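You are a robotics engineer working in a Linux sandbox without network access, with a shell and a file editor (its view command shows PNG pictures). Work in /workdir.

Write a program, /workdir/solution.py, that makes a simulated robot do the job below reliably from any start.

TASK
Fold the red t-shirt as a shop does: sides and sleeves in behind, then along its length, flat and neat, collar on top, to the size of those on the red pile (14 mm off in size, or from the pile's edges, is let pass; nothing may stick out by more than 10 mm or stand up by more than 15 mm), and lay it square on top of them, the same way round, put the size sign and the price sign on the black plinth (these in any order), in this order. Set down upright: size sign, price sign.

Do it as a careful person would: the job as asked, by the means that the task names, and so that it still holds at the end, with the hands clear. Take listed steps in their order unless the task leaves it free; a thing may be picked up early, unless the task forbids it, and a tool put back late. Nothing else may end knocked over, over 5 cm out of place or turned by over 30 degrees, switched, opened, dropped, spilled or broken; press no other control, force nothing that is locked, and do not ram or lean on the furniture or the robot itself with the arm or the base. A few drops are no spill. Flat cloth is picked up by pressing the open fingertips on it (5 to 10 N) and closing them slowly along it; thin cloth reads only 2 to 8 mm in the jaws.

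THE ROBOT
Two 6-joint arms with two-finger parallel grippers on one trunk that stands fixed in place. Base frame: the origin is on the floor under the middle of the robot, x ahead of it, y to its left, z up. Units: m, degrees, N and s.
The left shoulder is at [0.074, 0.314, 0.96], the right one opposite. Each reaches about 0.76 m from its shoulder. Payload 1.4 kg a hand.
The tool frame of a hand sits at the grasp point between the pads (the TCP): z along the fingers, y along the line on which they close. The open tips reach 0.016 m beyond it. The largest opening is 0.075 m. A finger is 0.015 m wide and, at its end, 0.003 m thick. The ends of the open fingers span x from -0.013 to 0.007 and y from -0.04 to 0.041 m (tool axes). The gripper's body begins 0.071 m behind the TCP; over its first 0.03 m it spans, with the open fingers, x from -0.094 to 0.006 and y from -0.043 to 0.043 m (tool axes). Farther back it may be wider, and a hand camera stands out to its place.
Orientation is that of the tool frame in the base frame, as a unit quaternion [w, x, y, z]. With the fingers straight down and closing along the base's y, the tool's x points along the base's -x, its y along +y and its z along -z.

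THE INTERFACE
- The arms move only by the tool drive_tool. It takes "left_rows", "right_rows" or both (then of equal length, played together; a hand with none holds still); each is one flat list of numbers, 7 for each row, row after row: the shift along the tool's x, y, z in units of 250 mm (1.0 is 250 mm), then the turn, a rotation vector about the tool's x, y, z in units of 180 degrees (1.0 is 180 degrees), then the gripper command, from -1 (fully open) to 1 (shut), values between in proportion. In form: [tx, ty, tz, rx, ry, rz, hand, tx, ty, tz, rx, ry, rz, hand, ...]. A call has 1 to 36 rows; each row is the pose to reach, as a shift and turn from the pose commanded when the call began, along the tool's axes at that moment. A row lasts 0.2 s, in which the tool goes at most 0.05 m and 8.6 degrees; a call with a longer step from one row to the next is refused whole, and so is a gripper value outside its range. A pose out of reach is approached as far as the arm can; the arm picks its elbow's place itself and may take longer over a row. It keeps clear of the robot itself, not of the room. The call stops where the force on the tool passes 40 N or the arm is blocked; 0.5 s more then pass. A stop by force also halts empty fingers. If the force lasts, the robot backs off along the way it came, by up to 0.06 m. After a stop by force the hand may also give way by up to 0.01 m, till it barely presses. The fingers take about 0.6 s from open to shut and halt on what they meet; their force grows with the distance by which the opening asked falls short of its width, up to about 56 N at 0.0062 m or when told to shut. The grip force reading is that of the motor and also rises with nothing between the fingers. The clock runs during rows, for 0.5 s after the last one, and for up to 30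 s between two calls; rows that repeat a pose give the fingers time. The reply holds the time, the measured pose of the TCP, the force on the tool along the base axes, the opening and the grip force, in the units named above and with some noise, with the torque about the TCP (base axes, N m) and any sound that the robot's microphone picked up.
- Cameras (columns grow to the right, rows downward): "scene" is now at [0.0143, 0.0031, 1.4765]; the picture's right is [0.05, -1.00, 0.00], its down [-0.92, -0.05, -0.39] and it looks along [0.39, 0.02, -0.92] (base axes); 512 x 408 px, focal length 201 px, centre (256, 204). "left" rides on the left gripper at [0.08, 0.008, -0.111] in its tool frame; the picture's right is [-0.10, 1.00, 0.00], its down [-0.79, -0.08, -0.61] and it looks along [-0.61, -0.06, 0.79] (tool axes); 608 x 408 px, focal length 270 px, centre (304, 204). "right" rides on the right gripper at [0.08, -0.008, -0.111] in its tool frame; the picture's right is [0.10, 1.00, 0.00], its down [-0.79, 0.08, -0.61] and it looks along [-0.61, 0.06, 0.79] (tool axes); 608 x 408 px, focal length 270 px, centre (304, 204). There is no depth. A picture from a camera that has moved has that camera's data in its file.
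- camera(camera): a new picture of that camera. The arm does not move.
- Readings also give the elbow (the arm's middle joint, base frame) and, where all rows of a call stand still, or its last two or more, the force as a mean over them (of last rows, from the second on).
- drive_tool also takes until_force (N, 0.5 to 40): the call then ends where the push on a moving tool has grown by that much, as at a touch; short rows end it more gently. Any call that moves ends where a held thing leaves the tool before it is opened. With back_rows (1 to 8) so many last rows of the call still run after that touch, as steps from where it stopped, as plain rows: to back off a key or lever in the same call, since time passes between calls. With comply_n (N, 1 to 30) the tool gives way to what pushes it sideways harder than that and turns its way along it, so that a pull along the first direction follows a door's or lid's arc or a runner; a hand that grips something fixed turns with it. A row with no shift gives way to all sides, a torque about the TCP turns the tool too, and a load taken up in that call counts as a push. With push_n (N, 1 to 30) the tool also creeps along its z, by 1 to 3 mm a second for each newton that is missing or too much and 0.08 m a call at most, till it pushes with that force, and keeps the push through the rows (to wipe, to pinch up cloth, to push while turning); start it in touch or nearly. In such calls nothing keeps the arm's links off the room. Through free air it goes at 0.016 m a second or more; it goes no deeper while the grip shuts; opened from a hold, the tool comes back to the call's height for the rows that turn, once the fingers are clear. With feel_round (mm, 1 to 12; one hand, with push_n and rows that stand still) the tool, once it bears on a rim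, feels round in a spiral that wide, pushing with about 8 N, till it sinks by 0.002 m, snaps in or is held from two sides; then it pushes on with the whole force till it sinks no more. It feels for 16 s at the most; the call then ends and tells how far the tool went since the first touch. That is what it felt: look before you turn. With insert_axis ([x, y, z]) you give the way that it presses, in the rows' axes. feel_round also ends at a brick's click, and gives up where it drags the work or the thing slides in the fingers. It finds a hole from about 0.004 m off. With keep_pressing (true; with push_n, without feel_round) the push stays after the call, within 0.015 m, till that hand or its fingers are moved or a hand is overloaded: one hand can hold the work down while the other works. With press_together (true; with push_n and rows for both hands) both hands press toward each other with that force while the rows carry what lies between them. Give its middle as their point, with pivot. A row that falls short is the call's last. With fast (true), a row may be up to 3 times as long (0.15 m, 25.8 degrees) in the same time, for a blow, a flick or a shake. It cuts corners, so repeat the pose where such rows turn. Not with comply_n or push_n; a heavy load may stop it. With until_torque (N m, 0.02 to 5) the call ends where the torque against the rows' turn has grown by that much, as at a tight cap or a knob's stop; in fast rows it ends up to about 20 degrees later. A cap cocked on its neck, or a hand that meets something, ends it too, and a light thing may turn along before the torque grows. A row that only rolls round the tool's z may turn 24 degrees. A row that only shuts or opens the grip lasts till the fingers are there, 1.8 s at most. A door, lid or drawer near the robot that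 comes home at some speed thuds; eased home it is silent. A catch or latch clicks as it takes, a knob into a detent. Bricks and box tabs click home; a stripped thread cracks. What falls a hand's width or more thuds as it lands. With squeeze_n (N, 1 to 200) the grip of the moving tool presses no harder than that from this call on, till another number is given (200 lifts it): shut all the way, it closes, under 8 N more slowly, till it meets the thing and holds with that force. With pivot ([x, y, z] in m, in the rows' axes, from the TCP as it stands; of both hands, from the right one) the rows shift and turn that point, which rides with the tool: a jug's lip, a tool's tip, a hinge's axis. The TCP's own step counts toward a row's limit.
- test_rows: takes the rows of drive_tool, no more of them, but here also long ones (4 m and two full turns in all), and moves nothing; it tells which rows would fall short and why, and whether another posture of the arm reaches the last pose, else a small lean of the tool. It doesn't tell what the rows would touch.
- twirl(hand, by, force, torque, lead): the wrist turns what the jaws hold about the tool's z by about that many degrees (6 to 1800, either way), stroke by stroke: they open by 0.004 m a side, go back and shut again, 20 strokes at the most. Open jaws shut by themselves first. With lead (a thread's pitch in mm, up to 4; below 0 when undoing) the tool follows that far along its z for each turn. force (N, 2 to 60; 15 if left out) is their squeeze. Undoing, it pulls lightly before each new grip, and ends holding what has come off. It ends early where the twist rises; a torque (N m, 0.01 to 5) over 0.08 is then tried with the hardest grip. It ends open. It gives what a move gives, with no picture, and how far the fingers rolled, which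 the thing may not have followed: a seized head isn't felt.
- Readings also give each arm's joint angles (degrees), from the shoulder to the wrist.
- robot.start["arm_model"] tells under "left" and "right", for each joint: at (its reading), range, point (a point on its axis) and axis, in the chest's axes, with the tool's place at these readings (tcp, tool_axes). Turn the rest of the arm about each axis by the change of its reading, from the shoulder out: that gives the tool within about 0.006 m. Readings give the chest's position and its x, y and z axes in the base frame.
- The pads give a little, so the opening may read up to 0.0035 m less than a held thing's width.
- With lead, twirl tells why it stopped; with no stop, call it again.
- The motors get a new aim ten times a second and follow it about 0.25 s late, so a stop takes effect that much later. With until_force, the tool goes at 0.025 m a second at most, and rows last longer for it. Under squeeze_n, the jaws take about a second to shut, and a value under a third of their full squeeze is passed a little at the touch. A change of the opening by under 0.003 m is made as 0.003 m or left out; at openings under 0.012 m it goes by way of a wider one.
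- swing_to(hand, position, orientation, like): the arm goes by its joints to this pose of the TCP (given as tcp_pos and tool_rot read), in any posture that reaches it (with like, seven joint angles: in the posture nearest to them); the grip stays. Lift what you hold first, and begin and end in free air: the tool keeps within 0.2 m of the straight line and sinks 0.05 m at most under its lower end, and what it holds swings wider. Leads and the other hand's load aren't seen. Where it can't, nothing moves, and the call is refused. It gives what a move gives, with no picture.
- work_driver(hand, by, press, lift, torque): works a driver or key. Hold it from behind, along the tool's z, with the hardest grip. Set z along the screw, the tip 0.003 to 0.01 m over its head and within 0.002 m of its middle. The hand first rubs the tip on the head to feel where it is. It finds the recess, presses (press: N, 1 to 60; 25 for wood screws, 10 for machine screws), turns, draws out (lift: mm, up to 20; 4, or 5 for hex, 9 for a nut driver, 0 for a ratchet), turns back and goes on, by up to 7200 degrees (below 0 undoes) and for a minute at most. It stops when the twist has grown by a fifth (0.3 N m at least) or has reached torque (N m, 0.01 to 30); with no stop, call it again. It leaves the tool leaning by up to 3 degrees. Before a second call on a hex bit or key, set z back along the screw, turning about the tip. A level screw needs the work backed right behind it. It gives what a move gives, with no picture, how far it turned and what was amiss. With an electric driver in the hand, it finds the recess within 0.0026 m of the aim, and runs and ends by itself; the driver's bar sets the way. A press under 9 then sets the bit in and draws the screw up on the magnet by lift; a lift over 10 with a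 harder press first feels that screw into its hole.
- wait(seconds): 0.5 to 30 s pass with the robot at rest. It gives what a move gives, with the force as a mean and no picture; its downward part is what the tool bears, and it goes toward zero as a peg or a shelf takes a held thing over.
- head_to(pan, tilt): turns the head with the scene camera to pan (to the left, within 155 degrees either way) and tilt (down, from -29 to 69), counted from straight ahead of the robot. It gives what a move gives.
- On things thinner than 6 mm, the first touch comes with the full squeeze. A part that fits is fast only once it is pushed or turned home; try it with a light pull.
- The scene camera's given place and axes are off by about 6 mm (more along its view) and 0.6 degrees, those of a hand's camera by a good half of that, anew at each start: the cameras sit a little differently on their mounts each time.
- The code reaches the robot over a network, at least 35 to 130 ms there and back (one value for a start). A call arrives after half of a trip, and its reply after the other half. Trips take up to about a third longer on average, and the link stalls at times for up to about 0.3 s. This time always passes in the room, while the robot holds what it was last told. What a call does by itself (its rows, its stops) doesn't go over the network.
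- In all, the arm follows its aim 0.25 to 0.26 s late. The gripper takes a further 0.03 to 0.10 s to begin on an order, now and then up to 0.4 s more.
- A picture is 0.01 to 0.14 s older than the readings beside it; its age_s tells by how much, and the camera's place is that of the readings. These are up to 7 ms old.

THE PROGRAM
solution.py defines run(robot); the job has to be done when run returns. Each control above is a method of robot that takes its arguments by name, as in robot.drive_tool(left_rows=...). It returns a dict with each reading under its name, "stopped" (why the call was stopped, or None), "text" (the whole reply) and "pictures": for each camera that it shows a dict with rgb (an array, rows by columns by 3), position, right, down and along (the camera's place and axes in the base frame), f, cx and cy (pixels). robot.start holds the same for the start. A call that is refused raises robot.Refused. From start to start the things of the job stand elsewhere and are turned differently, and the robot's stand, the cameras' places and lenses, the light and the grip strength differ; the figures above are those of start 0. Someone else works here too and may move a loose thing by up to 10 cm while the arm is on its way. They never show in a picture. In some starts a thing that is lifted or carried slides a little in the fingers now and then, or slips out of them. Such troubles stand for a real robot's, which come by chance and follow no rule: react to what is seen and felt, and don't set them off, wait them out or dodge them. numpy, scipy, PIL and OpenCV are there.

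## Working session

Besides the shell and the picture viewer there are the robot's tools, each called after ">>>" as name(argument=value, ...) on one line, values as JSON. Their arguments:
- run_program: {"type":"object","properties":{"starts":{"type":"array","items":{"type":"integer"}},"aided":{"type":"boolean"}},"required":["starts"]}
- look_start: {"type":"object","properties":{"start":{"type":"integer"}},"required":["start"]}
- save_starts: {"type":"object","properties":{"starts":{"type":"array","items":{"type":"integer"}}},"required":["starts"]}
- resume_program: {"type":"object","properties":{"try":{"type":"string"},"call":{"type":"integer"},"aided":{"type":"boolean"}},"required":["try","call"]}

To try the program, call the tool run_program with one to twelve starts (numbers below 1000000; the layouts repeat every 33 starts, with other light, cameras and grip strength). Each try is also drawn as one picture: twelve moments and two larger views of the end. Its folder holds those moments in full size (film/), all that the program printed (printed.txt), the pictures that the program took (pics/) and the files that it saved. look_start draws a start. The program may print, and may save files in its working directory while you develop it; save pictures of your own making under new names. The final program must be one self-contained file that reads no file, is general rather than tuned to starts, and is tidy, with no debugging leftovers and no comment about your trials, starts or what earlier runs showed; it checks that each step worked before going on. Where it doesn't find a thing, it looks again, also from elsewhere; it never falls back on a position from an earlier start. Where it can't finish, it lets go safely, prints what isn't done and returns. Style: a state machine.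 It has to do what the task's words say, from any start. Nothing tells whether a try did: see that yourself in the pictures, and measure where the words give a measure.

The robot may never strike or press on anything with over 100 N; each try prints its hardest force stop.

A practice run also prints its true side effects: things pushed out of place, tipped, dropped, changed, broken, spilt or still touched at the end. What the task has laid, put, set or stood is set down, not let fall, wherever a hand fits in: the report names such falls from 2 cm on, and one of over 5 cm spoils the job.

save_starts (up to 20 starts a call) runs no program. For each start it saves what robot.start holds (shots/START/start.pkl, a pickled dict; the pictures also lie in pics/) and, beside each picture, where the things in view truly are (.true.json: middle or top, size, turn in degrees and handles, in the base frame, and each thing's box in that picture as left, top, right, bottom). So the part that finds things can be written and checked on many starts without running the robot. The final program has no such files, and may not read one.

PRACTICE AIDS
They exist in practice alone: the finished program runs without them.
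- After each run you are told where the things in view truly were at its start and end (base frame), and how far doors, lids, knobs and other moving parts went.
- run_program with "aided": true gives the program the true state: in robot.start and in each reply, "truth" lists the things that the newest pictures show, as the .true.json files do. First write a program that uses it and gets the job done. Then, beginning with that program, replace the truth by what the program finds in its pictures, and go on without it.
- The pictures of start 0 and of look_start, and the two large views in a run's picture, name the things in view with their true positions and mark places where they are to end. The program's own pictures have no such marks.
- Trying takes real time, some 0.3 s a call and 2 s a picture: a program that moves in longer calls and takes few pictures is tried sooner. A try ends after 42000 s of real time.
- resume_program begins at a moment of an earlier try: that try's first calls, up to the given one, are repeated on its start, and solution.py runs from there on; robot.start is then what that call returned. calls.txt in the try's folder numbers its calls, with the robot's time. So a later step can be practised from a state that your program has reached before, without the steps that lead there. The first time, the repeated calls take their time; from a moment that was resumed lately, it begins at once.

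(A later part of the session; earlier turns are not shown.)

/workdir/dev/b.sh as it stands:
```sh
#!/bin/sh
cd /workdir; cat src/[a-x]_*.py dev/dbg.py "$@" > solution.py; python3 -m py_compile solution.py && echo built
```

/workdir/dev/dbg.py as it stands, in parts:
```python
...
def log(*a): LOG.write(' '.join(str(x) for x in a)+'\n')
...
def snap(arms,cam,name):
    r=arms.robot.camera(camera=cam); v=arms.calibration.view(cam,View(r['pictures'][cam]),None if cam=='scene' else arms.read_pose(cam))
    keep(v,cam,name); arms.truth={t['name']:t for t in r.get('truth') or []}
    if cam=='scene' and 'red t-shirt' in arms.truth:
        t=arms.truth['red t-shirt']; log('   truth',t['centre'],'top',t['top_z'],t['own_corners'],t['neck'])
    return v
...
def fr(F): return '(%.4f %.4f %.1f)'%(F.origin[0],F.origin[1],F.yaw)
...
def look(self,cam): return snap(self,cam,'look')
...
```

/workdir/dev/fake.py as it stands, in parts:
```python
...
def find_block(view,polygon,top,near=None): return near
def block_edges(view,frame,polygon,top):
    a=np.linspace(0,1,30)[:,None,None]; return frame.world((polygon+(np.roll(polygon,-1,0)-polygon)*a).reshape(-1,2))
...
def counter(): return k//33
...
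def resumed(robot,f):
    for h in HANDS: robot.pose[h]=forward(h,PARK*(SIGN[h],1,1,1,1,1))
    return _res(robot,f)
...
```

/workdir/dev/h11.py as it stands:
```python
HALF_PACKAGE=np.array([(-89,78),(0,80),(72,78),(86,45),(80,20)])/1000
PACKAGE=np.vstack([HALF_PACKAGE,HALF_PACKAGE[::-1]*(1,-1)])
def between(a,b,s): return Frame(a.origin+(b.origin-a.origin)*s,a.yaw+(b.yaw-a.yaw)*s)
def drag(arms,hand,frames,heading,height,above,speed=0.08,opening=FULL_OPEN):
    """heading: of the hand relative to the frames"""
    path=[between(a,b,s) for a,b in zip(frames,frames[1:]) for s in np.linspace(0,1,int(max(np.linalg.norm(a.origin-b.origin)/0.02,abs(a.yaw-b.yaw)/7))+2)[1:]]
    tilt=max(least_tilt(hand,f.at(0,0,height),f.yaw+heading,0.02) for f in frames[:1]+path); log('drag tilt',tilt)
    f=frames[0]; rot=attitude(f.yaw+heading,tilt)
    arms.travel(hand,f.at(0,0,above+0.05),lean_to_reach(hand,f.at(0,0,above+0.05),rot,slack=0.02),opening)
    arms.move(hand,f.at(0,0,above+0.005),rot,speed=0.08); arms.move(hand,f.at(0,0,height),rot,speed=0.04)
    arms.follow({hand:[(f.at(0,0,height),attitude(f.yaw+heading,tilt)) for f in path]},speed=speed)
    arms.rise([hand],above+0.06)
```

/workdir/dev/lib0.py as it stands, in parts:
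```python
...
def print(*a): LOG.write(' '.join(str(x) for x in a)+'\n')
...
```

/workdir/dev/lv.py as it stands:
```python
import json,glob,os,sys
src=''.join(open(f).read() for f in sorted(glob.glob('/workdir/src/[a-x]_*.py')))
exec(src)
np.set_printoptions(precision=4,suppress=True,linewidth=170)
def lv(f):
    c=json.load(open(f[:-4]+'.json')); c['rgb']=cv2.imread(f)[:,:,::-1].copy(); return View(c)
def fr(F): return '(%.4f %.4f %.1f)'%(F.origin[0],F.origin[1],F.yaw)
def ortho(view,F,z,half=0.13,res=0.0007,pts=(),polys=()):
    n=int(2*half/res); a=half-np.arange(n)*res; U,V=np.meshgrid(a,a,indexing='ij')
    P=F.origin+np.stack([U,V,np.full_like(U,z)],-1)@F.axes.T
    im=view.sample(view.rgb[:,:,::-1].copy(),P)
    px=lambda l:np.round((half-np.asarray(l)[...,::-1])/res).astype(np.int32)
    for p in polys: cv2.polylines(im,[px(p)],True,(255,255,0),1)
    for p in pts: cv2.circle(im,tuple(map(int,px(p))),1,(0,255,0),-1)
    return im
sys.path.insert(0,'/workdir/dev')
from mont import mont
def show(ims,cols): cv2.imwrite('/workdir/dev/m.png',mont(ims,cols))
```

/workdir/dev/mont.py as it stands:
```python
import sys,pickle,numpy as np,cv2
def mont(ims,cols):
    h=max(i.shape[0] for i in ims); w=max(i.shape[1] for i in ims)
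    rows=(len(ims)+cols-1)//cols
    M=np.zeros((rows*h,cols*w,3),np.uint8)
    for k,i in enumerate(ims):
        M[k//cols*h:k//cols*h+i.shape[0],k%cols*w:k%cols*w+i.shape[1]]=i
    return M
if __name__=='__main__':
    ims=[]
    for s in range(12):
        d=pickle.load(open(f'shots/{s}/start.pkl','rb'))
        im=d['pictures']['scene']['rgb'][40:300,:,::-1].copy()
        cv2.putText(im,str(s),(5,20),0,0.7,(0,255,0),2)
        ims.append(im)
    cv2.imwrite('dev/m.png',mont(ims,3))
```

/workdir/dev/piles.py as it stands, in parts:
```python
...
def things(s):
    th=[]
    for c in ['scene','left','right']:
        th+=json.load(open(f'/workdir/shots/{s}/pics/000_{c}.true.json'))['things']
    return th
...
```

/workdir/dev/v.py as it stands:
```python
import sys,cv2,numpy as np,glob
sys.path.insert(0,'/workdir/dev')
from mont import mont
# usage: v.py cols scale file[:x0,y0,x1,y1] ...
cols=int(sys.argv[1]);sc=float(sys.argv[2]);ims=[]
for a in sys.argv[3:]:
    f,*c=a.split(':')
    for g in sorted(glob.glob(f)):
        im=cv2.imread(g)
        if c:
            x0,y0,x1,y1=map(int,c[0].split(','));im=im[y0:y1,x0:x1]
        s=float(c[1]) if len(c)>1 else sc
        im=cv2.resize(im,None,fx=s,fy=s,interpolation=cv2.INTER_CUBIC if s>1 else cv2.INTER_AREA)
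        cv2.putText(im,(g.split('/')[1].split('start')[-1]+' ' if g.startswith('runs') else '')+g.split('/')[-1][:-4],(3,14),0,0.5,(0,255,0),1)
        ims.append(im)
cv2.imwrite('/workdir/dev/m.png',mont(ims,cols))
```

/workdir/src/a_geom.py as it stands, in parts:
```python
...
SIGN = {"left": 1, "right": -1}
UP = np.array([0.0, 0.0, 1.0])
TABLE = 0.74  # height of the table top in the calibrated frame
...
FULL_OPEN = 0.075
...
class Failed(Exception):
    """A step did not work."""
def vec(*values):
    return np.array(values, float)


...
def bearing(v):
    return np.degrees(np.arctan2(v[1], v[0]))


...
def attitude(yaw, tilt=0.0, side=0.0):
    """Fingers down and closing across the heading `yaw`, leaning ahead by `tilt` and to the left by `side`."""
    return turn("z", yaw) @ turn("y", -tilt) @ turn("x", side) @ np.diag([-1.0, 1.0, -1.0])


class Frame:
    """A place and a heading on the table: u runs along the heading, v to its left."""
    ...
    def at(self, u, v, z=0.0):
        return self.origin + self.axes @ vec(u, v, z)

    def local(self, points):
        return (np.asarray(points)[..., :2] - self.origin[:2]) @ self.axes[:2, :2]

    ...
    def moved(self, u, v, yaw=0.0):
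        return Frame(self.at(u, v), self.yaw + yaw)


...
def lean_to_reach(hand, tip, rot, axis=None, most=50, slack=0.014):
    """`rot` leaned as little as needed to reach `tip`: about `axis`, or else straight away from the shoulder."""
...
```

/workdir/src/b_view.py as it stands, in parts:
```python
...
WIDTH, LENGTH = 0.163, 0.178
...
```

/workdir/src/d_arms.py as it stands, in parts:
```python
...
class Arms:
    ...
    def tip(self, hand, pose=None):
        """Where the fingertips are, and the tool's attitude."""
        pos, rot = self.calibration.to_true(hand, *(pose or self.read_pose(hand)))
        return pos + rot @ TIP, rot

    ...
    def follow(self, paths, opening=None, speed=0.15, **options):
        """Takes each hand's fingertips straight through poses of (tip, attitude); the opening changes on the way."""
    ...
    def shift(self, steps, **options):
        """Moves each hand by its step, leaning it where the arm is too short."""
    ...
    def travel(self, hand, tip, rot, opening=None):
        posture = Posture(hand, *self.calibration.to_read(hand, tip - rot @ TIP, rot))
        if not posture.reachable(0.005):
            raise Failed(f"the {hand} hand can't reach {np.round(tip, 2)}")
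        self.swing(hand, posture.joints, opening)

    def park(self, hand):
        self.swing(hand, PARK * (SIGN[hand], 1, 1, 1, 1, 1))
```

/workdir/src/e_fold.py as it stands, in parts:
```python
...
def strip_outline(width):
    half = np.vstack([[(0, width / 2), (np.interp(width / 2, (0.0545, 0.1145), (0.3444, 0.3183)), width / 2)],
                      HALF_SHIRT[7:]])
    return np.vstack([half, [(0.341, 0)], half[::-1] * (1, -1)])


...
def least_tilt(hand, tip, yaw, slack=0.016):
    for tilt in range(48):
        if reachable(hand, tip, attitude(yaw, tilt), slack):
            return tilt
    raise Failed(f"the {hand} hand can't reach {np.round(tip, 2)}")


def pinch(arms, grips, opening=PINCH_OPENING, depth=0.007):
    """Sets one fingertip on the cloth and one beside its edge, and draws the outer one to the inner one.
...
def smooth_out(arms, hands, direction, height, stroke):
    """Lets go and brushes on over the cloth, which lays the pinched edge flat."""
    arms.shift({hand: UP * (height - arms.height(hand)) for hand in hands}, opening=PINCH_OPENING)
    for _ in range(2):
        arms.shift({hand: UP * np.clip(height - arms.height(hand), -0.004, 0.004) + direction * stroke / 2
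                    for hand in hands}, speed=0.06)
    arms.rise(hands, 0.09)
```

```bash
cd /workdir; cat > /tmp/r.py <<'E'
exec(open('dev/lv.py').read())
for head in (0,20,35,45,55,62,67):
    row=[]
    for x in (0.58,0.60,0.62,0.64,0.66,0.68,0.70,0.72):
        try: row.append(least_tilt('left',vec(x,0.065,TABLE+0.03),-head,0.016))
        except Failed: row.append(None)
    print(head,row)
from piles import things
for k in range(33):
    T={t['name']:t for t in things(k)}
    t=T['red t-shirt']; c=np.array(t['own_corners']); h=(c[0]+c[1])/2
    pl=[v for n,v in T.items() if 'plinth' in n][0]
    print(k,h[:2].round(3),round(bearing(np.array(t['neck'])-h),1),'edge',round(pl['centre'][0]-0.09,3) if 'centre' in pl else pl)
E
python3 /tmp/r.py; cat dev/piles.py
```

```text
0 [24, 29, 33, 37, 42, 47, None, None]
20 [23, 27, 31, 35, 40, 44, None, None]
35 [23, 27, 32, 36, 41, 46, None, None]
45 [24, 28, 33, 38, 43, None, None, None]
55 [25, 30, 35, 40, 46, None, None, None]
62 [26, 32, 38, 44, None, None, None, None]
67 [28, 34, 40, 47, None, None, None, None]
0 [0.39  0.026] 1.1 edge {'name': 'black plinth', 'top': [0.415, -0.34, 0.755], 'size': [0.184, 0.07], 'yaw': -90.0}
1 [ 0.312 -0.038] -6.3 edge {'name': 'black plinth', 'top': [0.315, -0.44, 0.755], 'size': [0.184, 0.07], 'yaw': -90.0}
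2 [0.291 0.01 ] 5.2 edge {'name': 'black plinth', 'top': [0.265, -0.34, 0.755], 'size': [0.184, 0.07], 'yaw': -90.0}
3 [0.268 0.026] -2.4 edge {'name': 'black plinth', 'top': [0.315, -0.39, 0.755], 'size': [0.184, 0.07], 'yaw': -90.0}
4 [0.366 0.   ] 3.5 edge {'name': 'black plinth', 'top': [0.365, -0.34, 0.755], 'size': [0.184, 0.07], 'yaw': -90.0}
5 [ 0.331 -0.011] 7.0 edge {'name': 'black plinth', 'top': [0.365, -0.34, 0.755], 'size': [0.184, 0.07], 'yaw': -90.0}
6 [ 0.266 -0.081] -5.5 edge {'name': 'black plinth', 'top': [0.315, -0.44, 0.755], 'size': [0.184, 0.07], 'yaw': -90.0}
7 [ 0.357 -0.016] -2.6 edge {'name': 'black plinth', 'top': [0.365, -0.44, 0.755], 'size': [0.184, 0.07], 'yaw': -90.0}
8 [ 0.363 -0.054] -3.3 edge {'name': 'black plinth', 'top': [0.415, -0.44, 0.755], 'size': [0.184, 0.07], 'yaw': -90.0}
9 [ 0.3   -0.068] 1.8 edge {'name': 'black plinth', 'top': [0.365, -0.44, 0.755], 'size': [0.184, 0.07], 'yaw': -90.0}
10 [0.278 0.024] 0.1 edge {'name': 'black plinth', 'top': [0.315, -0.44, 0.755], 'size': [0.184, 0.07], 'yaw': -90.0}
11 [0.365 0.044] 15.3 edge {'name': 'black plinth', 'top': [0.365, -0.29, 0.755], 'size': [0.184, 0.07], 'yaw': -90.0}
12 [0.296 0.032] 15.2 edge {'name': 'black plinth', 'top': [0.315, -0.29, 0.755], 'size': [0.184, 0.07], 'yaw': -90.0}
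13 [ 0.394 -0.061] 9.4 edge {'name': 'black plinth', 'top': [0.415, -0.39, 0.755], 'size': [0.184, 0.07], 'yaw': -90.0}
14 [ 0.34  -0.066] -2.4 edge {'name': 'black plinth', 'top': [0.365, -0.44, 0.755], 'size': [0.184, 0.07], 'yaw': -90.0}
15 [0.283 0.002] 4.6 edge {'name': 'black plinth', 'top': [0.315, -0.34, 0.755], 'size': [0.184, 0.07], 'yaw': -90.0}
16 [0.338 0.001] 1.2 edge {'name': 'black plinth', 'top': [0.415, -0.34, 0.755], 'size': [0.184, 0.07], 'yaw': -90.0}
17 [ 0.314 -0.045] 8.9 edge {'name': 'black plinth', 'top': [0.315, -0.39, 0.755], 'size': [0.184, 0.07], 'yaw': -90.0}
18 [ 0.327 -0.078] -4.1 edge {'name': 'black plinth', 'top': [0.365, -0.44, 0.755], 'size': [0.184, 0.07], 'yaw': -90.0}
19 [ 0.406 -0.106] 4.3 edge {'name': 'black plinth', 'top': [0.415, -0.44, 0.755], 'size': [0.184, 0.07], 'yaw': -90.0}
20 [ 0.36  -0.031] -3.1 edge {'name': 'black plinth', 'top': [0.415, -0.49, 0.755], 'size': [0.184, 0.07], 'yaw': -90.0}
21 [ 0.366 -0.052] 7.1 edge {'name': 'black plinth', 'top': [0.365, -0.39, 0.755], 'size': [0.184, 0.07], 'yaw': -90.0}
22 [ 0.296 -0.063] 13.3 edge {'name': 'black plinth', 'top': [0.265, -0.39, 0.755], 'size': [0.184, 0.07], 'yaw': -90.0}
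23 [ 0.275 -0.112] 2.8 edge {'name': 'black plinth', 'top': [0.265, -0.44, 0.755], 'size': [0.184, 0.07], 'yaw': -90.0}
24 [ 0.37  -0.048] 6.8 edge {'name': 'black plinth', 'top': [0.365, -0.39, 0.755], 'size': [0.184, 0.07], 'yaw': -90.0}
25 [ 0.29  -0.074] 0.1 edge {'name': 'black plinth', 'top': [0.315, -0.44, 0.755], 'size': [0.184, 0.07], 'yaw': -90.0}
26 [ 0.258 -0.064] -8.0 edge {'name': 'black plinth', 'top': [0.265, -0.49, 0.755], 'size': [0.184, 0.07], 'yaw': -90.0}
27 [0.248 0.092] 2.4 edge {'name': 'black plinth', 'top': [0.315, -0.29, 0.755], 'size': [0.184, 0.07], 'yaw': -90.0}
28 [ 0.31  -0.092] 7.5 edge {'name': 'black plinth', 'top': [0.365, -0.44, 0.755], 'size': [0.184, 0.07], 'yaw': -90.0}
29 [0.25  0.012] 2.4 edge {'name': 'black plinth', 'top': [0.265, -0.39, 0.755], 'size': [0.184, 0.07], 'yaw': -90.0}
30 [0.292 0.042] -2.3 edge {'name': 'black plinth', 'top': [0.365, -0.34, 0.755], 'size': [0.184, 0.07], 'yaw': -90.0}
31 [0.328 0.037] -3.1 edge {'name': 'black plinth', 'top': [0.365, -0.34, 0.755], 'size': [0.184, 0.07], 'yaw': -90.0}
32 [0.34  0.115] -9.7 edge {'name': 'black plinth', 'top': [0.315, -0.29, 0.755], 'size': [0.184, 0.07], 'yaw': -90.0}
import json,numpy as np
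def things(s):
    th=[]
    for c in ['scene','left','right']:
        th+=json.load(open(f'/workdir/shots/{s}/pics/000_{c}.true.json'))['things']
    return th
if __name__=='__main__':
  for s in range(33):
    th=things(s); p=[t for t in th if 'folded' in t['name'] or 'pile' in t['name']]
    pl=[t for t in th if 'plinth' in t['name']]
    if not p: print(s,'none',pl[0]['top'] if pl else None); continue
    t=p[-1]; c=np.array(t.get('centre',t.get('top'))); col=(t['yaw']+90+180)%360-180
    near=c[:2]-0.089*np.array([np.cos(np.radians(col)),np.sin(np.radians(col))])
    sw=np.degrees(np.arctan2(near[1]+0.3,near[0]-0.06))
    print(s,t['name'],len(p),c,'col %.0f swing %.0f c-sw %.0f dist %.2f'%(col,sw,col-sw,np.hypot(near[1]+0.3,near[0]-0.06)),pl[0]['top'] if pl else None)
  print(p)
```

```bash
cd /workdir; python3 dev/v.py 2 1 runs/021_start229/v02_look_s.png:130,60,330,260:3 runs/021_start229/v03_sh_r.png
```

```text
(no output)
```

View /workdir/dev/m.png

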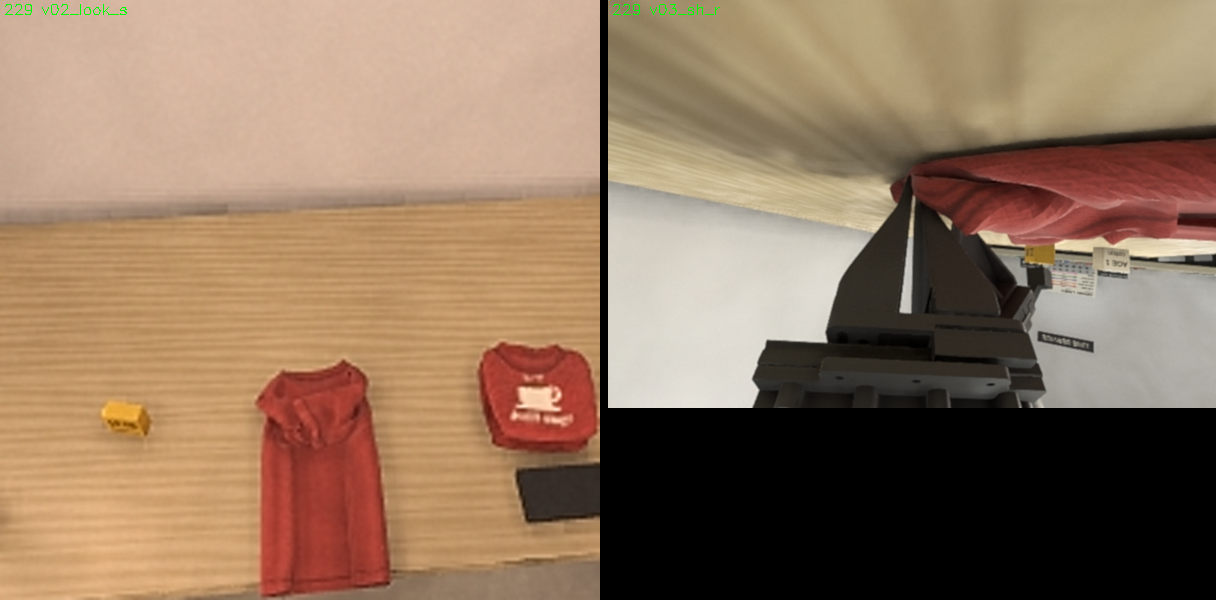

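```bash
cd /workdir; cat dev/h9.py; cat dev/e10.py; cat dev/e12.py | head -60
```

```text
def overview(arms,F,name,u=0.17,hand='left',z=0.16):
    s=SIGN[hand]; c=F.at(u,0,z); yaw=bearing(c-arm_base(hand)); tip=c+turn('z',yaw)[:,0]*0.04; rot=attitude(yaw,least_tilt(hand,tip,yaw,0.025)+2)
    arms.travel(hand,tip,rot,FULL_OPEN); snap(arms,hand,name)

def find_package(arms,strip):
    v=arms.look('scene'); l=strip.local(v.lift(v.cloth_edges(),0.008))
    m=(np.abs(l[:,1])<0.06)&(np.abs(l[:,0]-0.16)<0.06); sl,off,sc=fit_line(l[m,1],l[m,0])
    L=side_line(l,1,(0.2,0.3)); Rr=side_line(l,-1,(0.2,0.3)); mid=(L[1]+L[0]*0.22-Rr[1]-Rr[0]*0.22)/2
    log('package fold %.1f slope %.3f mid %.1f'%(off*1000,sl,mid*1000))
    return strip.moved(off,mid,-np.degrees(sl))

def spin(arms,hand,centre,goal,yaw0,dyaw,height=0.008,opening=0.075):
    rot=attitude(yaw0)
    arms.travel(hand,centre+0.06*UP,lean_to_reach(hand,centre+0.06*UP,rot,slack=0.02),opening)
    arms.move(hand,centre+0.03*UP,rot,speed=0.08); arms.move(hand,centre+height*UP,rot,speed=0.04)
    path=[(centre+(goal-centre)*s+height*UP,attitude(yaw0+dyaw*s)) for s in np.linspace(0,1,31)[1:]]
    path=[(t,lean_to_reach(hand,t,r)) for t,r in path]
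    arms.follow({hand:path[:15]}); snap(arms,'scene','half'); arms.follow({hand:path[15:]})
    arms.rise([hand],0.08)

def flip(arms,pk,near,vg=0.058,tilt=33,opening=0.03,hang=0.19,top=0.0,spread=0.006):
    """pk: origin at the middle of the fold edge, heading into the package. near: the same for where it is to lie"""
    log('FLIP',{k:v for k,v in locals().items() if isinstance(v,(float,int,str,tuple))})
    inward=pk.axes[:,0]; yaw=wrap(pk.yaw+180)
    rots={h:attitude(yaw-90*SIGN[h],tilt) for h in HANDS}
    grips={h:(pk.at(0,-vg*SIGN[h]),inward,lean_to_reach(h,pk.at(0,-vg*SIGN[h],0.05),rots[h],slack=0.02)) for h in HANDS}
    if not pinch(arms,grips,opening): raise Failed('fold pinch')
    snap(arms,'right','grip')
    g={h:pk.local(arms.tip(h)[0]) for h in HANDS}; log(' g',g); u0=np.mean([g[h][0] for h in HANDS]); half=(g['right'][1]-g['left'][1])/2+spread
    def poses(F,u,z,yaw):
        out={}
        for h in HANDS:
            t=F.at(u,0,z)+turn('z',yaw)[:,1]*half*SIGN[h]; out[h]=(t,lean_to_reach(h,t,attitude(yaw-90*SIGN[h],tilt),slack=0.016))
        return out
    def go(pp,speed): arms.follow({h:[p[h] for p in pp] for h in HANDS},speed=speed)
    go([poses(pk,u0+0.08*(1-np.cos(a)),hang*np.sin(a),yaw) for a in np.linspace(0,np.pi/2,7)[1:]],0.1)
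    snap(arms,'scene','hang'); snap(arms,'right','hang')
    go([poses(near,0.2,top+hang,near.yaw)],0.1)
    go([poses(near,u,top+z,near.yaw) for u,z in ((0.18,0.15),(0.12,0.115),(0.07,0.07),(0.035,0.035),(0.012,0.018))],0.1)
    snap(arms,'right','laid')
    arms.grip(HANDS,0.03,2)
    arms.shift({h:-0.03*near.axes[:,0]+0.01*UP for h in HANDS},speed=0.05); arms.rise(HANDS,top+0.1)
    for h in HANDS: arms.park(h)

def push(arms,pile,dist):
    h='right'; t=pile.at(0,-WIDTH/2-0.025,0.006); r=attitude(pile.yaw+90); r=lean_to_reach(h,t+0.07*UP,r,r[:,1],slack=0.02) if False else lean_to_reach(h,t+0.07*UP,r,slack=0.02)
    arms.travel(h,t+0.07*UP,r,FULL_OPEN); arms.move(h,t,r,speed=0.08)
    for _ in range(2): arms.move(h,arms.target(h)[0]+pile.axes[:,1]*(dist+0.02)/2,r,speed=0.05)
    snap(arms,h,'push')
    arms.shift({h:-0.02*pile.axes[:,1]}); arms.rise([h],0.1); arms.park(h); snap(arms,'scene','pushed')

def run(robot):
    k=counter()
    arms=resumed(robot,'013_start229')
    try:
        pile=Frame((0.5321,-0.3053),-6.4)
        pk=find_package(arms,Frame((0.3426,0.0433),-4.0).moved(-0.1525,0))
        c=pk.at(0.08,0); goal=vec(0.43,0.06,TABLE)
        spin(arms,'left',c,goal,-125,180-pk.yaw)
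        overview(arms,Frame(goal,0),'spun',0); arms.park('left'); snap(arms,'scene','spun')
        push(arms,pile,0.06)
        pk=Frame(goal,180).moved(-0.08,0)
        v=arms.look('scene'); l=pk.local(v.lift(v.cloth_edges(),0.012))
        m=(np.abs(l[:,1])<0.055)&(np.abs(l[:,0])<0.04); sl,off,sc=fit_line(l[m,1],l[m,0])
        L=side_line(l,1,(0.02,0.12)); Rr=side_line(l,-1,(0.02,0.12)); mid=(L[1]+L[0]*0.04-Rr[1]-Rr[0]*0.04)/2
        pk=pk.moved(off,mid,-np.degrees(sl)); log('pk',fr(pk),sl,off,mid)
        near=Frame((0.33,0.0),0)
        flip(arms,pk,near)
        snap(arms,'scene','final'); overview(arms,near,'final',0.09)
        tip=vec(0.40,0.19,TABLE+0.10); arms.travel('left',tip,attitude(-90,40)); snap(arms,'left','side')
    except Exception as e:
        import traceback; log(traceback.format_exc())
def slide_on(arms,pk,pile,lift=0.075,opening=0.03,ug=0.0,zrel=0.018,over=0.0,sweep=0.02):
    log('SLIDE',{k:v for k,v in locals().items() if isinstance(v,(float,int,str,tuple))})
    h='right'
    v=arms.look('scene'); l=pk.local(block_edges(v,pk,PACKAGE,0.022))
    side=np.median(l[(l[:,1]<-0.05)&(np.abs(l[:,0]-ug)<0.02),1]); log('side',side)
    e=pk.at(ug,side); tilt=least_tilt(h,e+0.05*UP,pk.yaw,0.02); rot=attitude(pk.yaw,tilt)
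    if not pinch(arms,{h:(e,rot[:,1],rot)},opening): raise Failed('pinch')
    snap(arms,h,'grip')
    g=pk.local(arms.tip(h)[0]); log('g',g)
    def pose(F,v,z):
        t=F.at(g[0],v,z); return t,attitude(F.yaw,max(tilt,least_tilt(h,t,F.yaw,0.02)))
    a=pk; b=pile.moved(0,WIDTH+0.03)
    arms.follow({h:[pose(between(a,b,s),g[1],0.015+(lift-0.015)*s**2) for s in np.linspace(0,1,7)[1:]]},speed=0.06)
    snap(arms,h,'lifted'); snap(arms,'left','lifted')
    arms.follow({h:[pose(pile,0.04,lift)]},speed=0.06); snap(arms,h,'half'); snap(arms,'left','half')
    arms.follow({h:[pose(pile,0.0,lift),pose(pile,g[1]+0.02,PILE_TOP+zrel+0.004),pose(pile,g[1]-over,PILE_TOP+zrel)]},speed=0.06); snap(arms,h,'laid'); snap(arms,'left','laid')
    arms.shift({h:-pile.axes[:,1]*0.013},opening=0.03,speed=0.02)
    smooth_out(arms,(h,),-pile.axes[:,1],PILE_TOP+sweep,0.04)
    snap(arms,h,'free'); arms.park(h); snap(arms,'left','free'); snap(arms,'scene','final')

def run(robot):
    k=counter()
    arms=resumed(robot,'013_start229')
    try:
        v=arms.look('scene')
        pile=find_block(v,FOLDED,PILE_TOP,Frame((0.53,-0.3),0)); pk=find_block(v,PACKAGE,0.022,Frame((0.43,0.04),0)); log('pile',fr(pile),'pk',fr(pk))
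        arms.travel('left',vec(0.50,0.06,TABLE+0.13),attitude(-75,48),FULL_OPEN) if False else arms.travel('left',vec(0.52,0.14,TABLE+0.12),attitude(-85,48),FULL_OPEN)
        slide_on(arms,pk,pile,**[dict(),dict(lift=0.1)][k])
    except Exception as e:
        import traceback; log(traceback.format_exc())
```

```bash
cd /workdir; cat > dev/h14.py <<'E'
def views(arms,F,name,z=0.0):
    snap(arms,'scene',name)
    p=F.at(0,0,0.2+z)+vec(-0.04,0.04,0)
    arms.travel('left',p,lean_to_reach('left',p,attitude(-45,8),slack=0.02),FULL_OPEN); snap(arms,'left',name+'top')
    t=F.at(0,0,0.06+z)+vec(0,0.13,0); arms.travel('left',t+0.05*UP,lean_to_reach('left',t+0.05*UP,attitude(-90,40)),FULL_OPEN); snap(arms,'left',name+'side'); arms.park('left')

def page_turn(arms,pk,h='right',ug=0.0,top=0.15,speed=0.15,opening=0.03,span=0.30,zend=0.02,depth=0.007,split=False):
    log('PAGE',{k:v for k,v in locals().items() if isinstance(v,(float,int,str,tuple))})
    s=-SIGN[h]   # side that is pinched
    v=arms.look('scene'); l=pk.local(block_edges(v,pk,PACKAGE,0.022))
    side=np.median(l[(s*l[:,1]>0.05)&(np.abs(l[:,0]-ug)<0.02),1]); log('side',side)
    e=pk.at(ug,side); tilt=least_tilt(h,e+0.05*UP,pk.yaw,0.02); rot=attitude(pk.yaw,tilt)
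    if not pinch(arms,{h:(e,-s*rot[:,1],rot)},opening,depth): raise Failed('pinch')
    snap(arms,h,'grip')
    g=pk.local(arms.tip(h)[0]); log('g',g,tilt)
    path=[]
    for sh in np.linspace(0,1,17)[1:]:
        over,up=(1-np.cos(np.pi*sh))/2,np.sin(np.pi*sh)
        t=pk.at(g[0],g[1]-s*span*over,top*up+zend*sh)
        path.append((t,lean_to_reach(h,t,rot,rot[:,1])))
    if split:
        arms.follow({h:path[:8]},speed=speed); snap(arms,'scene','mid'); snap(arms,'left','mid'); arms.follow({h:path[8:]},speed=speed)
    else: arms.follow({h:path},speed=speed)
    snap(arms,h,'laid'); snap(arms,'scene','laid')
    arms.shift({h:-s*pk.axes[:,1]*0.013},opening=0.03,speed=0.02)
    smooth_out(arms,(h,),-s*pk.axes[:,1],0.02,0.04)
    arms.park(h)
    return pk.moved(0,g[1]-s*span+s*0.07)
E
cat > dev/e14.py <<'E'
def run(robot):
    k=counter()
    arms=resumed(robot,'013_start229')
    try:
        v=arms.look('scene'); pk=find_block(v,PACKAGE,0.022,Frame((0.45,0.04),0)); log('pk',fr(pk))
        if k==0: views(arms,pk,'before')
        pk=page_turn(arms,pk,**[dict(span=0.27),dict(top=0.09,span=0.27,speed=0.1)][k])
        views(arms,pk,'after')
    except Exception as e:
        import traceback; log(traceback.format_exc())
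E
echo 0 > dev/counter; dev/b.sh dev/h11.py dev/h12.py dev/h14.py dev/e14.py; python3 dev/fake.py 31 30; echo 0 > dev/counter
```

```text
built
  #4 t=5.0 l n=20 tip=[410.  80. 200.] d=[-0.  0.  0.] z=[ 0.1  -0.1  -0.99] F=[0, 0, 0] w=75.0 gf=0 wall=0   
  pic v03_beforetop_l
  #6 t=7.9 l n=12 tip=[450. 170. 110.] d=[-0.  0.  0.] z=[-0.   -0.64 -0.77] F=[0, 0, 0] w=75.0 gf=0 wall=0   
  pic v04_beforeside_l
  #8 t=14.0 l n=28 tip=[194.1 591.4 233.8] d=[ 0.  0. -0.] z=[ 0.04  0.11 -0.99] F=[0, 0, 0] w=75.0 gf=0 wall=0   
PAGE {'h': 'right', 'ug': 0.0, 'top': 0.15, 'speed': 0.15, 'opening': 0.03, 'span': 0.27, 'zend': 0.02, 'depth': 0.007, 'split': False}
  pic v05_look_s
side 0.07975862068965517
  #10 t=20.1 r n=28 tip=[450.  108.8  50. ] d=[-0. -0.  0.] z=[ 0.53 -0.   -0.85] F=[0, 0, 0] w=30.0 gf=0 wall=0   
  #11 t=21.2 r n=3 tip=[450.  108.8   8. ] d=[-0. -0.  0.] z=[ 0.53 -0.   -0.85] F=[0, 0, 0] w=30.0 gf=0 wall=0   
  #12 t=22.3 r n=3 tip=[450.  108.8  -7. ] d=[-0. -0.  0.] z=[ 0.53 -0.   -0.85] F=[0, 0, 0] w=30.0 gf=0 wall=0   
  #13 t=24.0 r n=6 tip=[449.8  93.7  -6.8] d=[-0. -0.  0.] z=[ 0.53  0.   -0.85] F=[0, 0, 0] w=3.0 gf=0 wall=0   
  pic v06_grip_r
g [-0.0002  0.0537] 32
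  #15 t=28.1 r n=18 tip=[ 449.8 -176.3   20. ] d=[-0. -0.  0.] z=[ 0.53 -0.   -0.85] F=[0, 0, 0] w=3.0 gf=0 wall=0   
  pic v07_laid_r
  pic v08_laid_s
  #18 t=29.4 r n=4 tip=[ 449.8 -189.3   20. ] d=[-0. -0.  0.] z=[ 0.53 -0.   -0.85] F=[0, 0, 0] w=30.0 gf=0 wall=0   
  #19 t=30.1 r n=1 tip=[ 449.8 -189.3   20. ] d=[-0. -0.  0.] z=[ 0.53 -0.   -0.85] F=[0, 0, 0] w=30.0 gf=0 wall=0   
  #20 t=31.0 r n=2 tip=[ 449.8 -209.3   20. ] d=[-0. -0.  0.] z=[ 0.53 -0.   -0.85] F=[0, 0, 0] w=30.0 gf=0 wall=0   
  #21 t=31.9 r n=2 tip=[ 449.8 -229.3   20. ] d=[-0. -0.  0.] z=[ 0.53 -0.   -0.85] F=[0, 0, 0] w=30.0 gf=0 wall=0   
  #22 t=33.0 r n=3 tip=[ 449.8 -229.3   90. ] d=[-0. -0.  0.] z=[ 0.53 -0.   -0.85] F=[0, 0, 0] w=30.0 gf=0 wall=0   
  #23 t=36.5 r n=15 tip=[ 192.9 -578.2  232.3] d=[-0. -0.  0.] z=[ 0.05 -0.05 -1.  ] F=[0, 0, 0] w=30.0 gf=0 wall=0   
  pic v09_after_s
  #25 t=41.8 l n=24 tip=[410.  -66.3 200. ] d=[-0.  0.  0.] z=[ 0.26 -0.26 -0.93] F=[0, 0, 0] w=75.0 gf=0 wall=1   
  pic v10_aftertop_l
  #27 t=44.3 l n=10 tip=[450.   23.7 110. ] d=[-0.  0.  0.] z=[-0.   -0.64 -0.77] F=[0, 0, 0] w=75.0 gf=0 wall=1   
  pic v11_afterside_l
  #29 t=50.4 l n=28 tip=[194.1 591.4 233.8] d=[ 0.  0. -0.] z=[ 0.04  0.11 -0.99] F=[0, 0, 0] w=75.0 gf=0 wall=1   
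```

```bash
cd /workdir; sed -i "s/\[dict(span=0.27),dict(top=0.09,span=0.27,speed=0.1)\]/[dict(h='left',span=0.26),dict(h='left',top=0.09,span=0.26,speed=0.1)]/" dev/e14.py; dev/b.sh dev/h11.py dev/h12.py dev/h14.py dev/e14.py; python3 dev/fake.py 31 18; echo 0 > dev/counter; python3 - <<'E'
import sys; sys.path.insert(0,'dev')
from piles import things
for t in things(31):
    if 'sign' in t['name']: print(t)
E
```

```text
built
  pic v06_grip_l
g [ 0.0004 -0.0534] 14
  #15 t=27.3 l n=18 tip=[450.4 246.6  20. ] d=[-0.  0.  0.] z=[ 0.24 -0.   -0.97] F=[0, 0, 0] w=3.0 gf=0 wall=0   
  pic v07_laid_l
  pic v08_laid_s
  #18 t=28.6 l n=4 tip=[450.4 259.6  20. ] d=[-0.  0.  0.] z=[ 0.24 -0.   -0.97] F=[0, 0, 0] w=30.0 gf=0 wall=0   
  #19 t=29.3 l n=1 tip=[450.4 259.6  20. ] d=[-0.  0.  0.] z=[ 0.24 -0.   -0.97] F=[0, 0, 0] w=30.0 gf=0 wall=0   
  #20 t=30.2 l n=2 tip=[450.4 279.6  20. ] d=[-0.  0.  0.] z=[ 0.24 -0.   -0.97] F=[0, 0, 0] w=30.0 gf=0 wall=0   
  #21 t=31.1 l n=2 tip=[450.4 299.6  20. ] d=[-0.  0.  0.] z=[ 0.24 -0.   -0.97] F=[0, 0, 0] w=30.0 gf=0 wall=0   
  #22 t=32.2 l n=3 tip=[450.4 299.6  90. ] d=[-0.  0.  0.] z=[ 0.24 -0.   -0.97] F=[0, 0, 0] w=30.0 gf=0 wall=0   
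  #23 t=35.3 l n=13 tip=[194.1 591.4 233.8] d=[-0.  0.  0.] z=[ 0.04  0.11 -0.99] F=[0, 0, 0] w=30.0 gf=0 wall=0   
  pic v09_after_s
  #25 t=39.8 l n=20 tip=[410.  216.6 200. ] d=[-0.  0.  0.] z=[ 0.1  -0.1  -0.99] F=[0, 0, 0] w=75.0 gf=0 wall=0   
  pic v10_aftertop_l
  #27 t=42.5 l n=11 tip=[450.  306.6 110. ] d=[-0.  0.  0.] z=[-0.   -0.64 -0.77] F=[0, 0, 0] w=75.0 gf=0 wall=0   
  pic v11_afterside_l
  #29 t=48.6 l n=28 tip=[194.1 591.4 233.8] d=[-0.  0.  0.] z=[ 0.04  0.11 -0.99] F=[0, 0, 0] w=75.0 gf=0 wall=1   

{'name': 'size sign', 'centre': [0.4, 0.465, 0.761], 'size': [0.052, 0.026, 0.042], 'yaw': -28.0, 'tilt': 0, 'foot_top_z': [0.74, 0.782], 'box': [126, 194, 146, 213]}
{'name': 'price sign', 'centre': [0.527, 0.283, 0.761], 'size': [0.052, 0.026, 0.042], 'yaw': 75.0, 'tilt': 0, 'foot_top_z': [0.74, 0.782], 'box': [184, 171, 202, 186]}
{'name': 'size sign', 'centre': [0.4, 0.465, 0.761], 'size': [0.052, 0.026, 0.042], 'yaw': -28.0, 'tilt': 0, 'foot_top_z': [0.74, 0.782], 'box': [253, 180, 280, 224]}
{'name': 'price sign', 'centre': [0.527, 0.283, 0.761], 'size': [0.052, 0.026, 0.042], 'yaw': 75.0, 'tilt': 0, 'foot_top_z': [0.74, 0.782]}
{'name': 'size sign', 'centre': [0.4, 0.465, 0.761], 'size': [0.052, 0.026, 0.042], 'yaw': -28.0, 'tilt': 0, 'foot_top_z': [0.74, 0.782], 'box': [593, 185, 608, 206]}
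{'name': 'price sign', 'centre': [0.527, 0.283, 0.761], 'size': [0.052, 0.026, 0.042], 'yaw': 75.0, 'tilt': 0, 'foot_top_z': [0.74, 0.782], 'box': [450, 237, 496, 269]}
```

>>> resume_program(try="013_start229", call=93, aided=true)

```text
start 229: the program ran to its end; ended at 216 s after 29 calls; force stops 0; side effects: none; picture: runs/022_start229/film.png
truly, at the start (base frame, m): red t-shirt middle [0.51, 0.028, 0.742], its own corners (two of the hem, then the upper outer ends) [[0.32, -0.097, 0.742], [0.335, 0.172, 0.745], [0.609, 0.232, 0.743], [0.586, -0.186, 0.743]], the middle of its top edge [0.67, 0.019, 0.742], 100% lying open; size sign middle [0.4, 0.465, 0.761], turned -28.0 degrees; black plinth top [0.365, -0.34, 0.755], turned -90.0 degrees; price sign middle [0.527, 0.283, 0.761], turned 75.0 degrees; folded red t-shirt middle [0.522, -0.304, 0.77], turned -96.0 degrees; folded red t-shirt middle [0.518, -0.306, 0.75], turned -99.0 degrees
truly, at the end (base frame, m): red t-shirt middle [0.45, 0.199, 0.758], its own corners (two of the hem, then the upper outer ends) [[0.522, 0.233, 0.765], [0.53, 0.125, 0.747], [0.49, 0.144, 0.751], [0.483, 0.207, 0.748]], the middle of its top edge [0.529, 0.179, 0.748], 27% lying open; size sign middle [0.4, 0.465, 0.761], turned -28.0 degrees; black plinth top [0.365, -0.34, 0.755], turned -90.0 degrees; price sign middle [0.527, 0.283, 0.761], turned 75.0 degrees
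```

```bash
cd /workdir; cut -c1-200 runs/022*/log.txt | grep -v "n=2[0-9]"; python3 dev/v.py 3 0.8 runs/022_start229/v03*.png runs/022_start229/v04*.png runs/022_start229/v06*.png runs/022_start229/v07*.png runs/022_start229/v10*.png runs/022_start229/v11*.png 'runs/022_start229/v0[289]*.png:160,140,320,260:3'
```

```text
  pic v01_look_s
   truth [0.433, 0.036, 0.753] top 0.774 [[0.516, 0.0, 0.748], [0.508, 0.064, 0.747], [0.469, 0.028, 0.748], [0.465, 0.056, 0.75]] [0.526, 0.029, 0.742]
pk (0.4563 0.0344 -3.0)
  pic v02_before_s
   truth [0.433, 0.036, 0.753] top 0.774 [[0.516, 0.0, 0.748], [0.508, 0.064, 0.747], [0.469, 0.028, 0.748], [0.465, 0.056, 0.75]] [0.526, 0.029, 0.742]
  pic v03_beforetop_l
  #6 t=172.5 l n=12 tip=[455.2 164.6 110.3] d=[-1.  0.  0.] z=[-0.   -0.64 -0.77] F=[2.6, 0.6, 1.2] w=74.6 gf=0.1 wall=11   
  pic v04_beforeside_l
PAGE {'h': 'left', 'ug': 0.0, 'top': 0.15, 'speed': 0.15, 'opening': 0.03, 'span': 0.26, 'zend': 0.02, 'depth': 0.007, 'split': False}
  pic v05_look_s
   truth [0.433, 0.036, 0.753] top 0.774 [[0.516, 0.0, 0.748], [0.508, 0.064, 0.747], [0.469, 0.028, 0.748], [0.465, 0.056, 0.75]] [0.526, 0.029, 0.742]
side -0.07949897558294047
  #11 t=185.9 l n=3 tip=[452.3 -34.7  10.3] d=[-0. -1.  2.] z=[ 0.26 -0.02 -0.97] F=[-0.7, 0.1, 2.9] w=29.8 gf=0.1 wall=27   
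  #12 t=187.1 l n=3 tip=[451.8 -34.6   4.7] d=[-1. -1. 12.] z=[ 0.26 -0.02 -0.97] F=[2.4, -2.0, 16.5] w=29.8 gf=0.1 wall=44   
  #13 t=189.0 l n=6 tip=[455.4 -26.5   4.5] d=[ 2. -7. 11.] z=[ 0.27 -0.04 -0.96] F=[0.1, -2.7, 15.4] w=6.8 gf=9.6 wall=77   
  pic v06_grip_l
g [ 0.0024 -0.0609] 15
  #15 t=193.3 l n=18 tip=[469.4 234.4  22.1] d=[0. 1. 2.] z=[ 0.26 -0.01 -0.97] F=[-3.4, -1.1, 3.4] w=6.0 gf=6.1 wall=116   
  pic v07_laid_l
  pic v08_laid_s
   truth [0.452, 0.191, 0.759] top 0.8 [[0.529, 0.226, 0.747], [0.53, 0.122, 0.742], [0.49, 0.14, 0.75], [0.484, 0.208, 0.746]] [0.529, 0.172, 0.748]
  #18 t=194.8 l n=4 tip=[470.  245.4  21. ] d=[ 0. -1.  1.] z=[ 0.26 -0.01 -0.97] F=[1.6, -1.1, 0.8] w=30.4 gf=0.0 wall=136   
  #19 t=195.6 l n=1 tip=[470.2 245.7  20.4] d=[ 0. -0.  1.] z=[ 0.26 -0.01 -0.97] F=[-0.1, 0.0, 0.8] w=30.4 gf=0.1 wall=142   
  #20 t=196.6 l n=2 tip=[470.5 264.7  19.5] d=[-0. -1.  1.] z=[ 0.26 -0.01 -0.97] F=[3.6, -0.7, -1.8] w=30.4 gf=0.4 wall=150   
  #21 t=197.6 l n=2 tip=[471.2 283.8  19.8] d=[-1. -2.  1.] z=[ 0.26 -0.01 -0.97] F=[3.0, 0.3, -1.5] w=30.4 gf=0.0 wall=157   
  #22 t=198.8 l n=3 tip=[471.1 283.8  89.6] d=[-1. -2.  0.] z=[ 0.26 -0.01 -0.97] F=[-0.5, -0.4, -1.8] w=30.4 gf=0.0 wall=163   
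  #23 t=202.0 l n=13 tip=[194.9 590.5 233. ] d=[ 1. -1. -1.] z=[ 0.04  0.1  -0.99] F=[-0.5, -4.1, -3.2] w=30.4 gf=0.1 wall=166   
  pic v09_after_s
   truth [0.45, 0.199, 0.758] top 0.793 [[0.522, 0.233, 0.765], [0.53, 0.125, 0.747], [0.49, 0.144, 0.751], [0.483, 0.207, 0.748]] [0.529, 0.179, 0.748]
  pic v10_aftertop_l
  #27 t=209.8 l n=11 tip=[463.5 294.1 112.3] d=[0. 1. 2.] z=[-0.   -0.64 -0.77] F=[0.0, -0.4, 1.3] w=75.0 gf=0.1 wall=172   
  pic v11_afterside_l
```

View /workdir/dev/m.png

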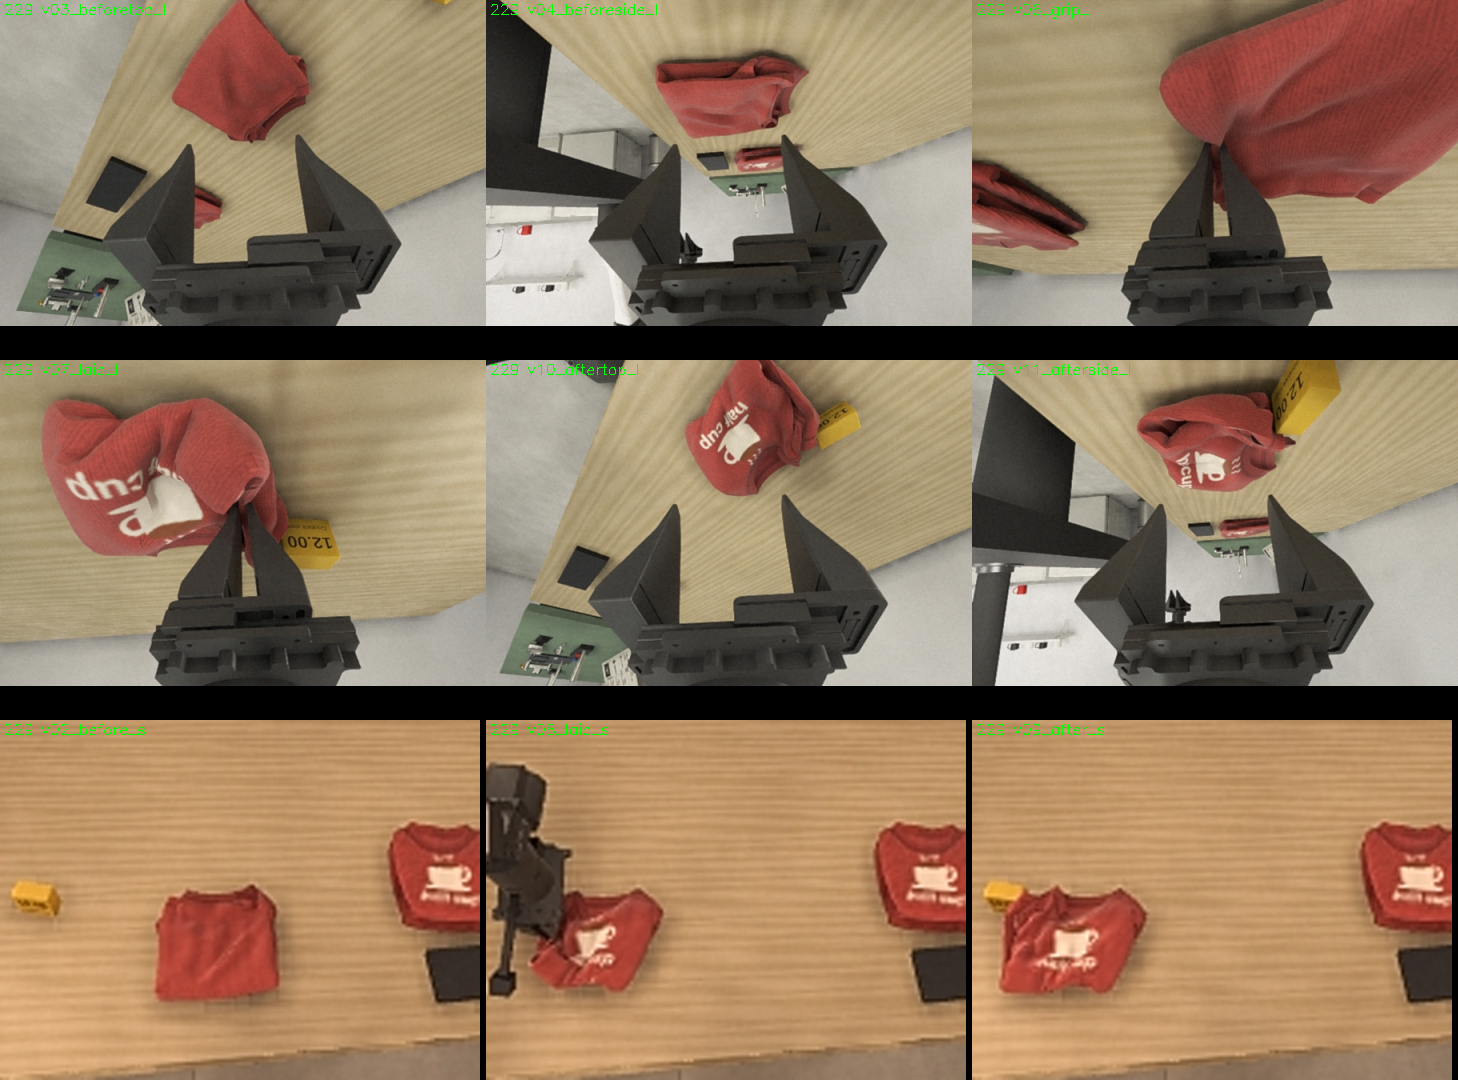

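```bash
cd /workdir; tail -22 runs/021_start229/calls.txt | cut -c1-150; exec 2>&1; python3 - <<'E'
exec(open('dev/lv.py').read())
F=Frame((0.2726,0.0171),0.6)
v=lv('runs/021_start229/v02_look_s.png')
show([ortho(v,F.moved(0.28,0),0.005,0.11,0.0004,polys=[strip_outline(WIDTH)-(0.28,0)]),ortho(v,F.moved(0.28,0),0.005,0.11,0.0004)],2)
E
```

```text
71 111.1 s drive_tool
72 112.5 s drive_tool
73 113.7 s drive_tool
74 119.8 s drive_tool
75 119.8 s camera
76 120.0 s camera
77 121.0 s wait
78 121.1 s camera
79 127.6 s drive_tool
80 128.8 s drive_tool
81 130.2 s drive_tool
82 132.0 s drive_tool
83 133.2 s drive_tool
84 139.2 s drive_tool
85 139.3 s camera
86 144.7 s drive_tool
87 150.2 s drive_tool
88 151.4 s drive_tool
89 152.8 s drive_tool
90 154.6 s drive_tool
91 155.7 s wait
92 155.7 s camera
```

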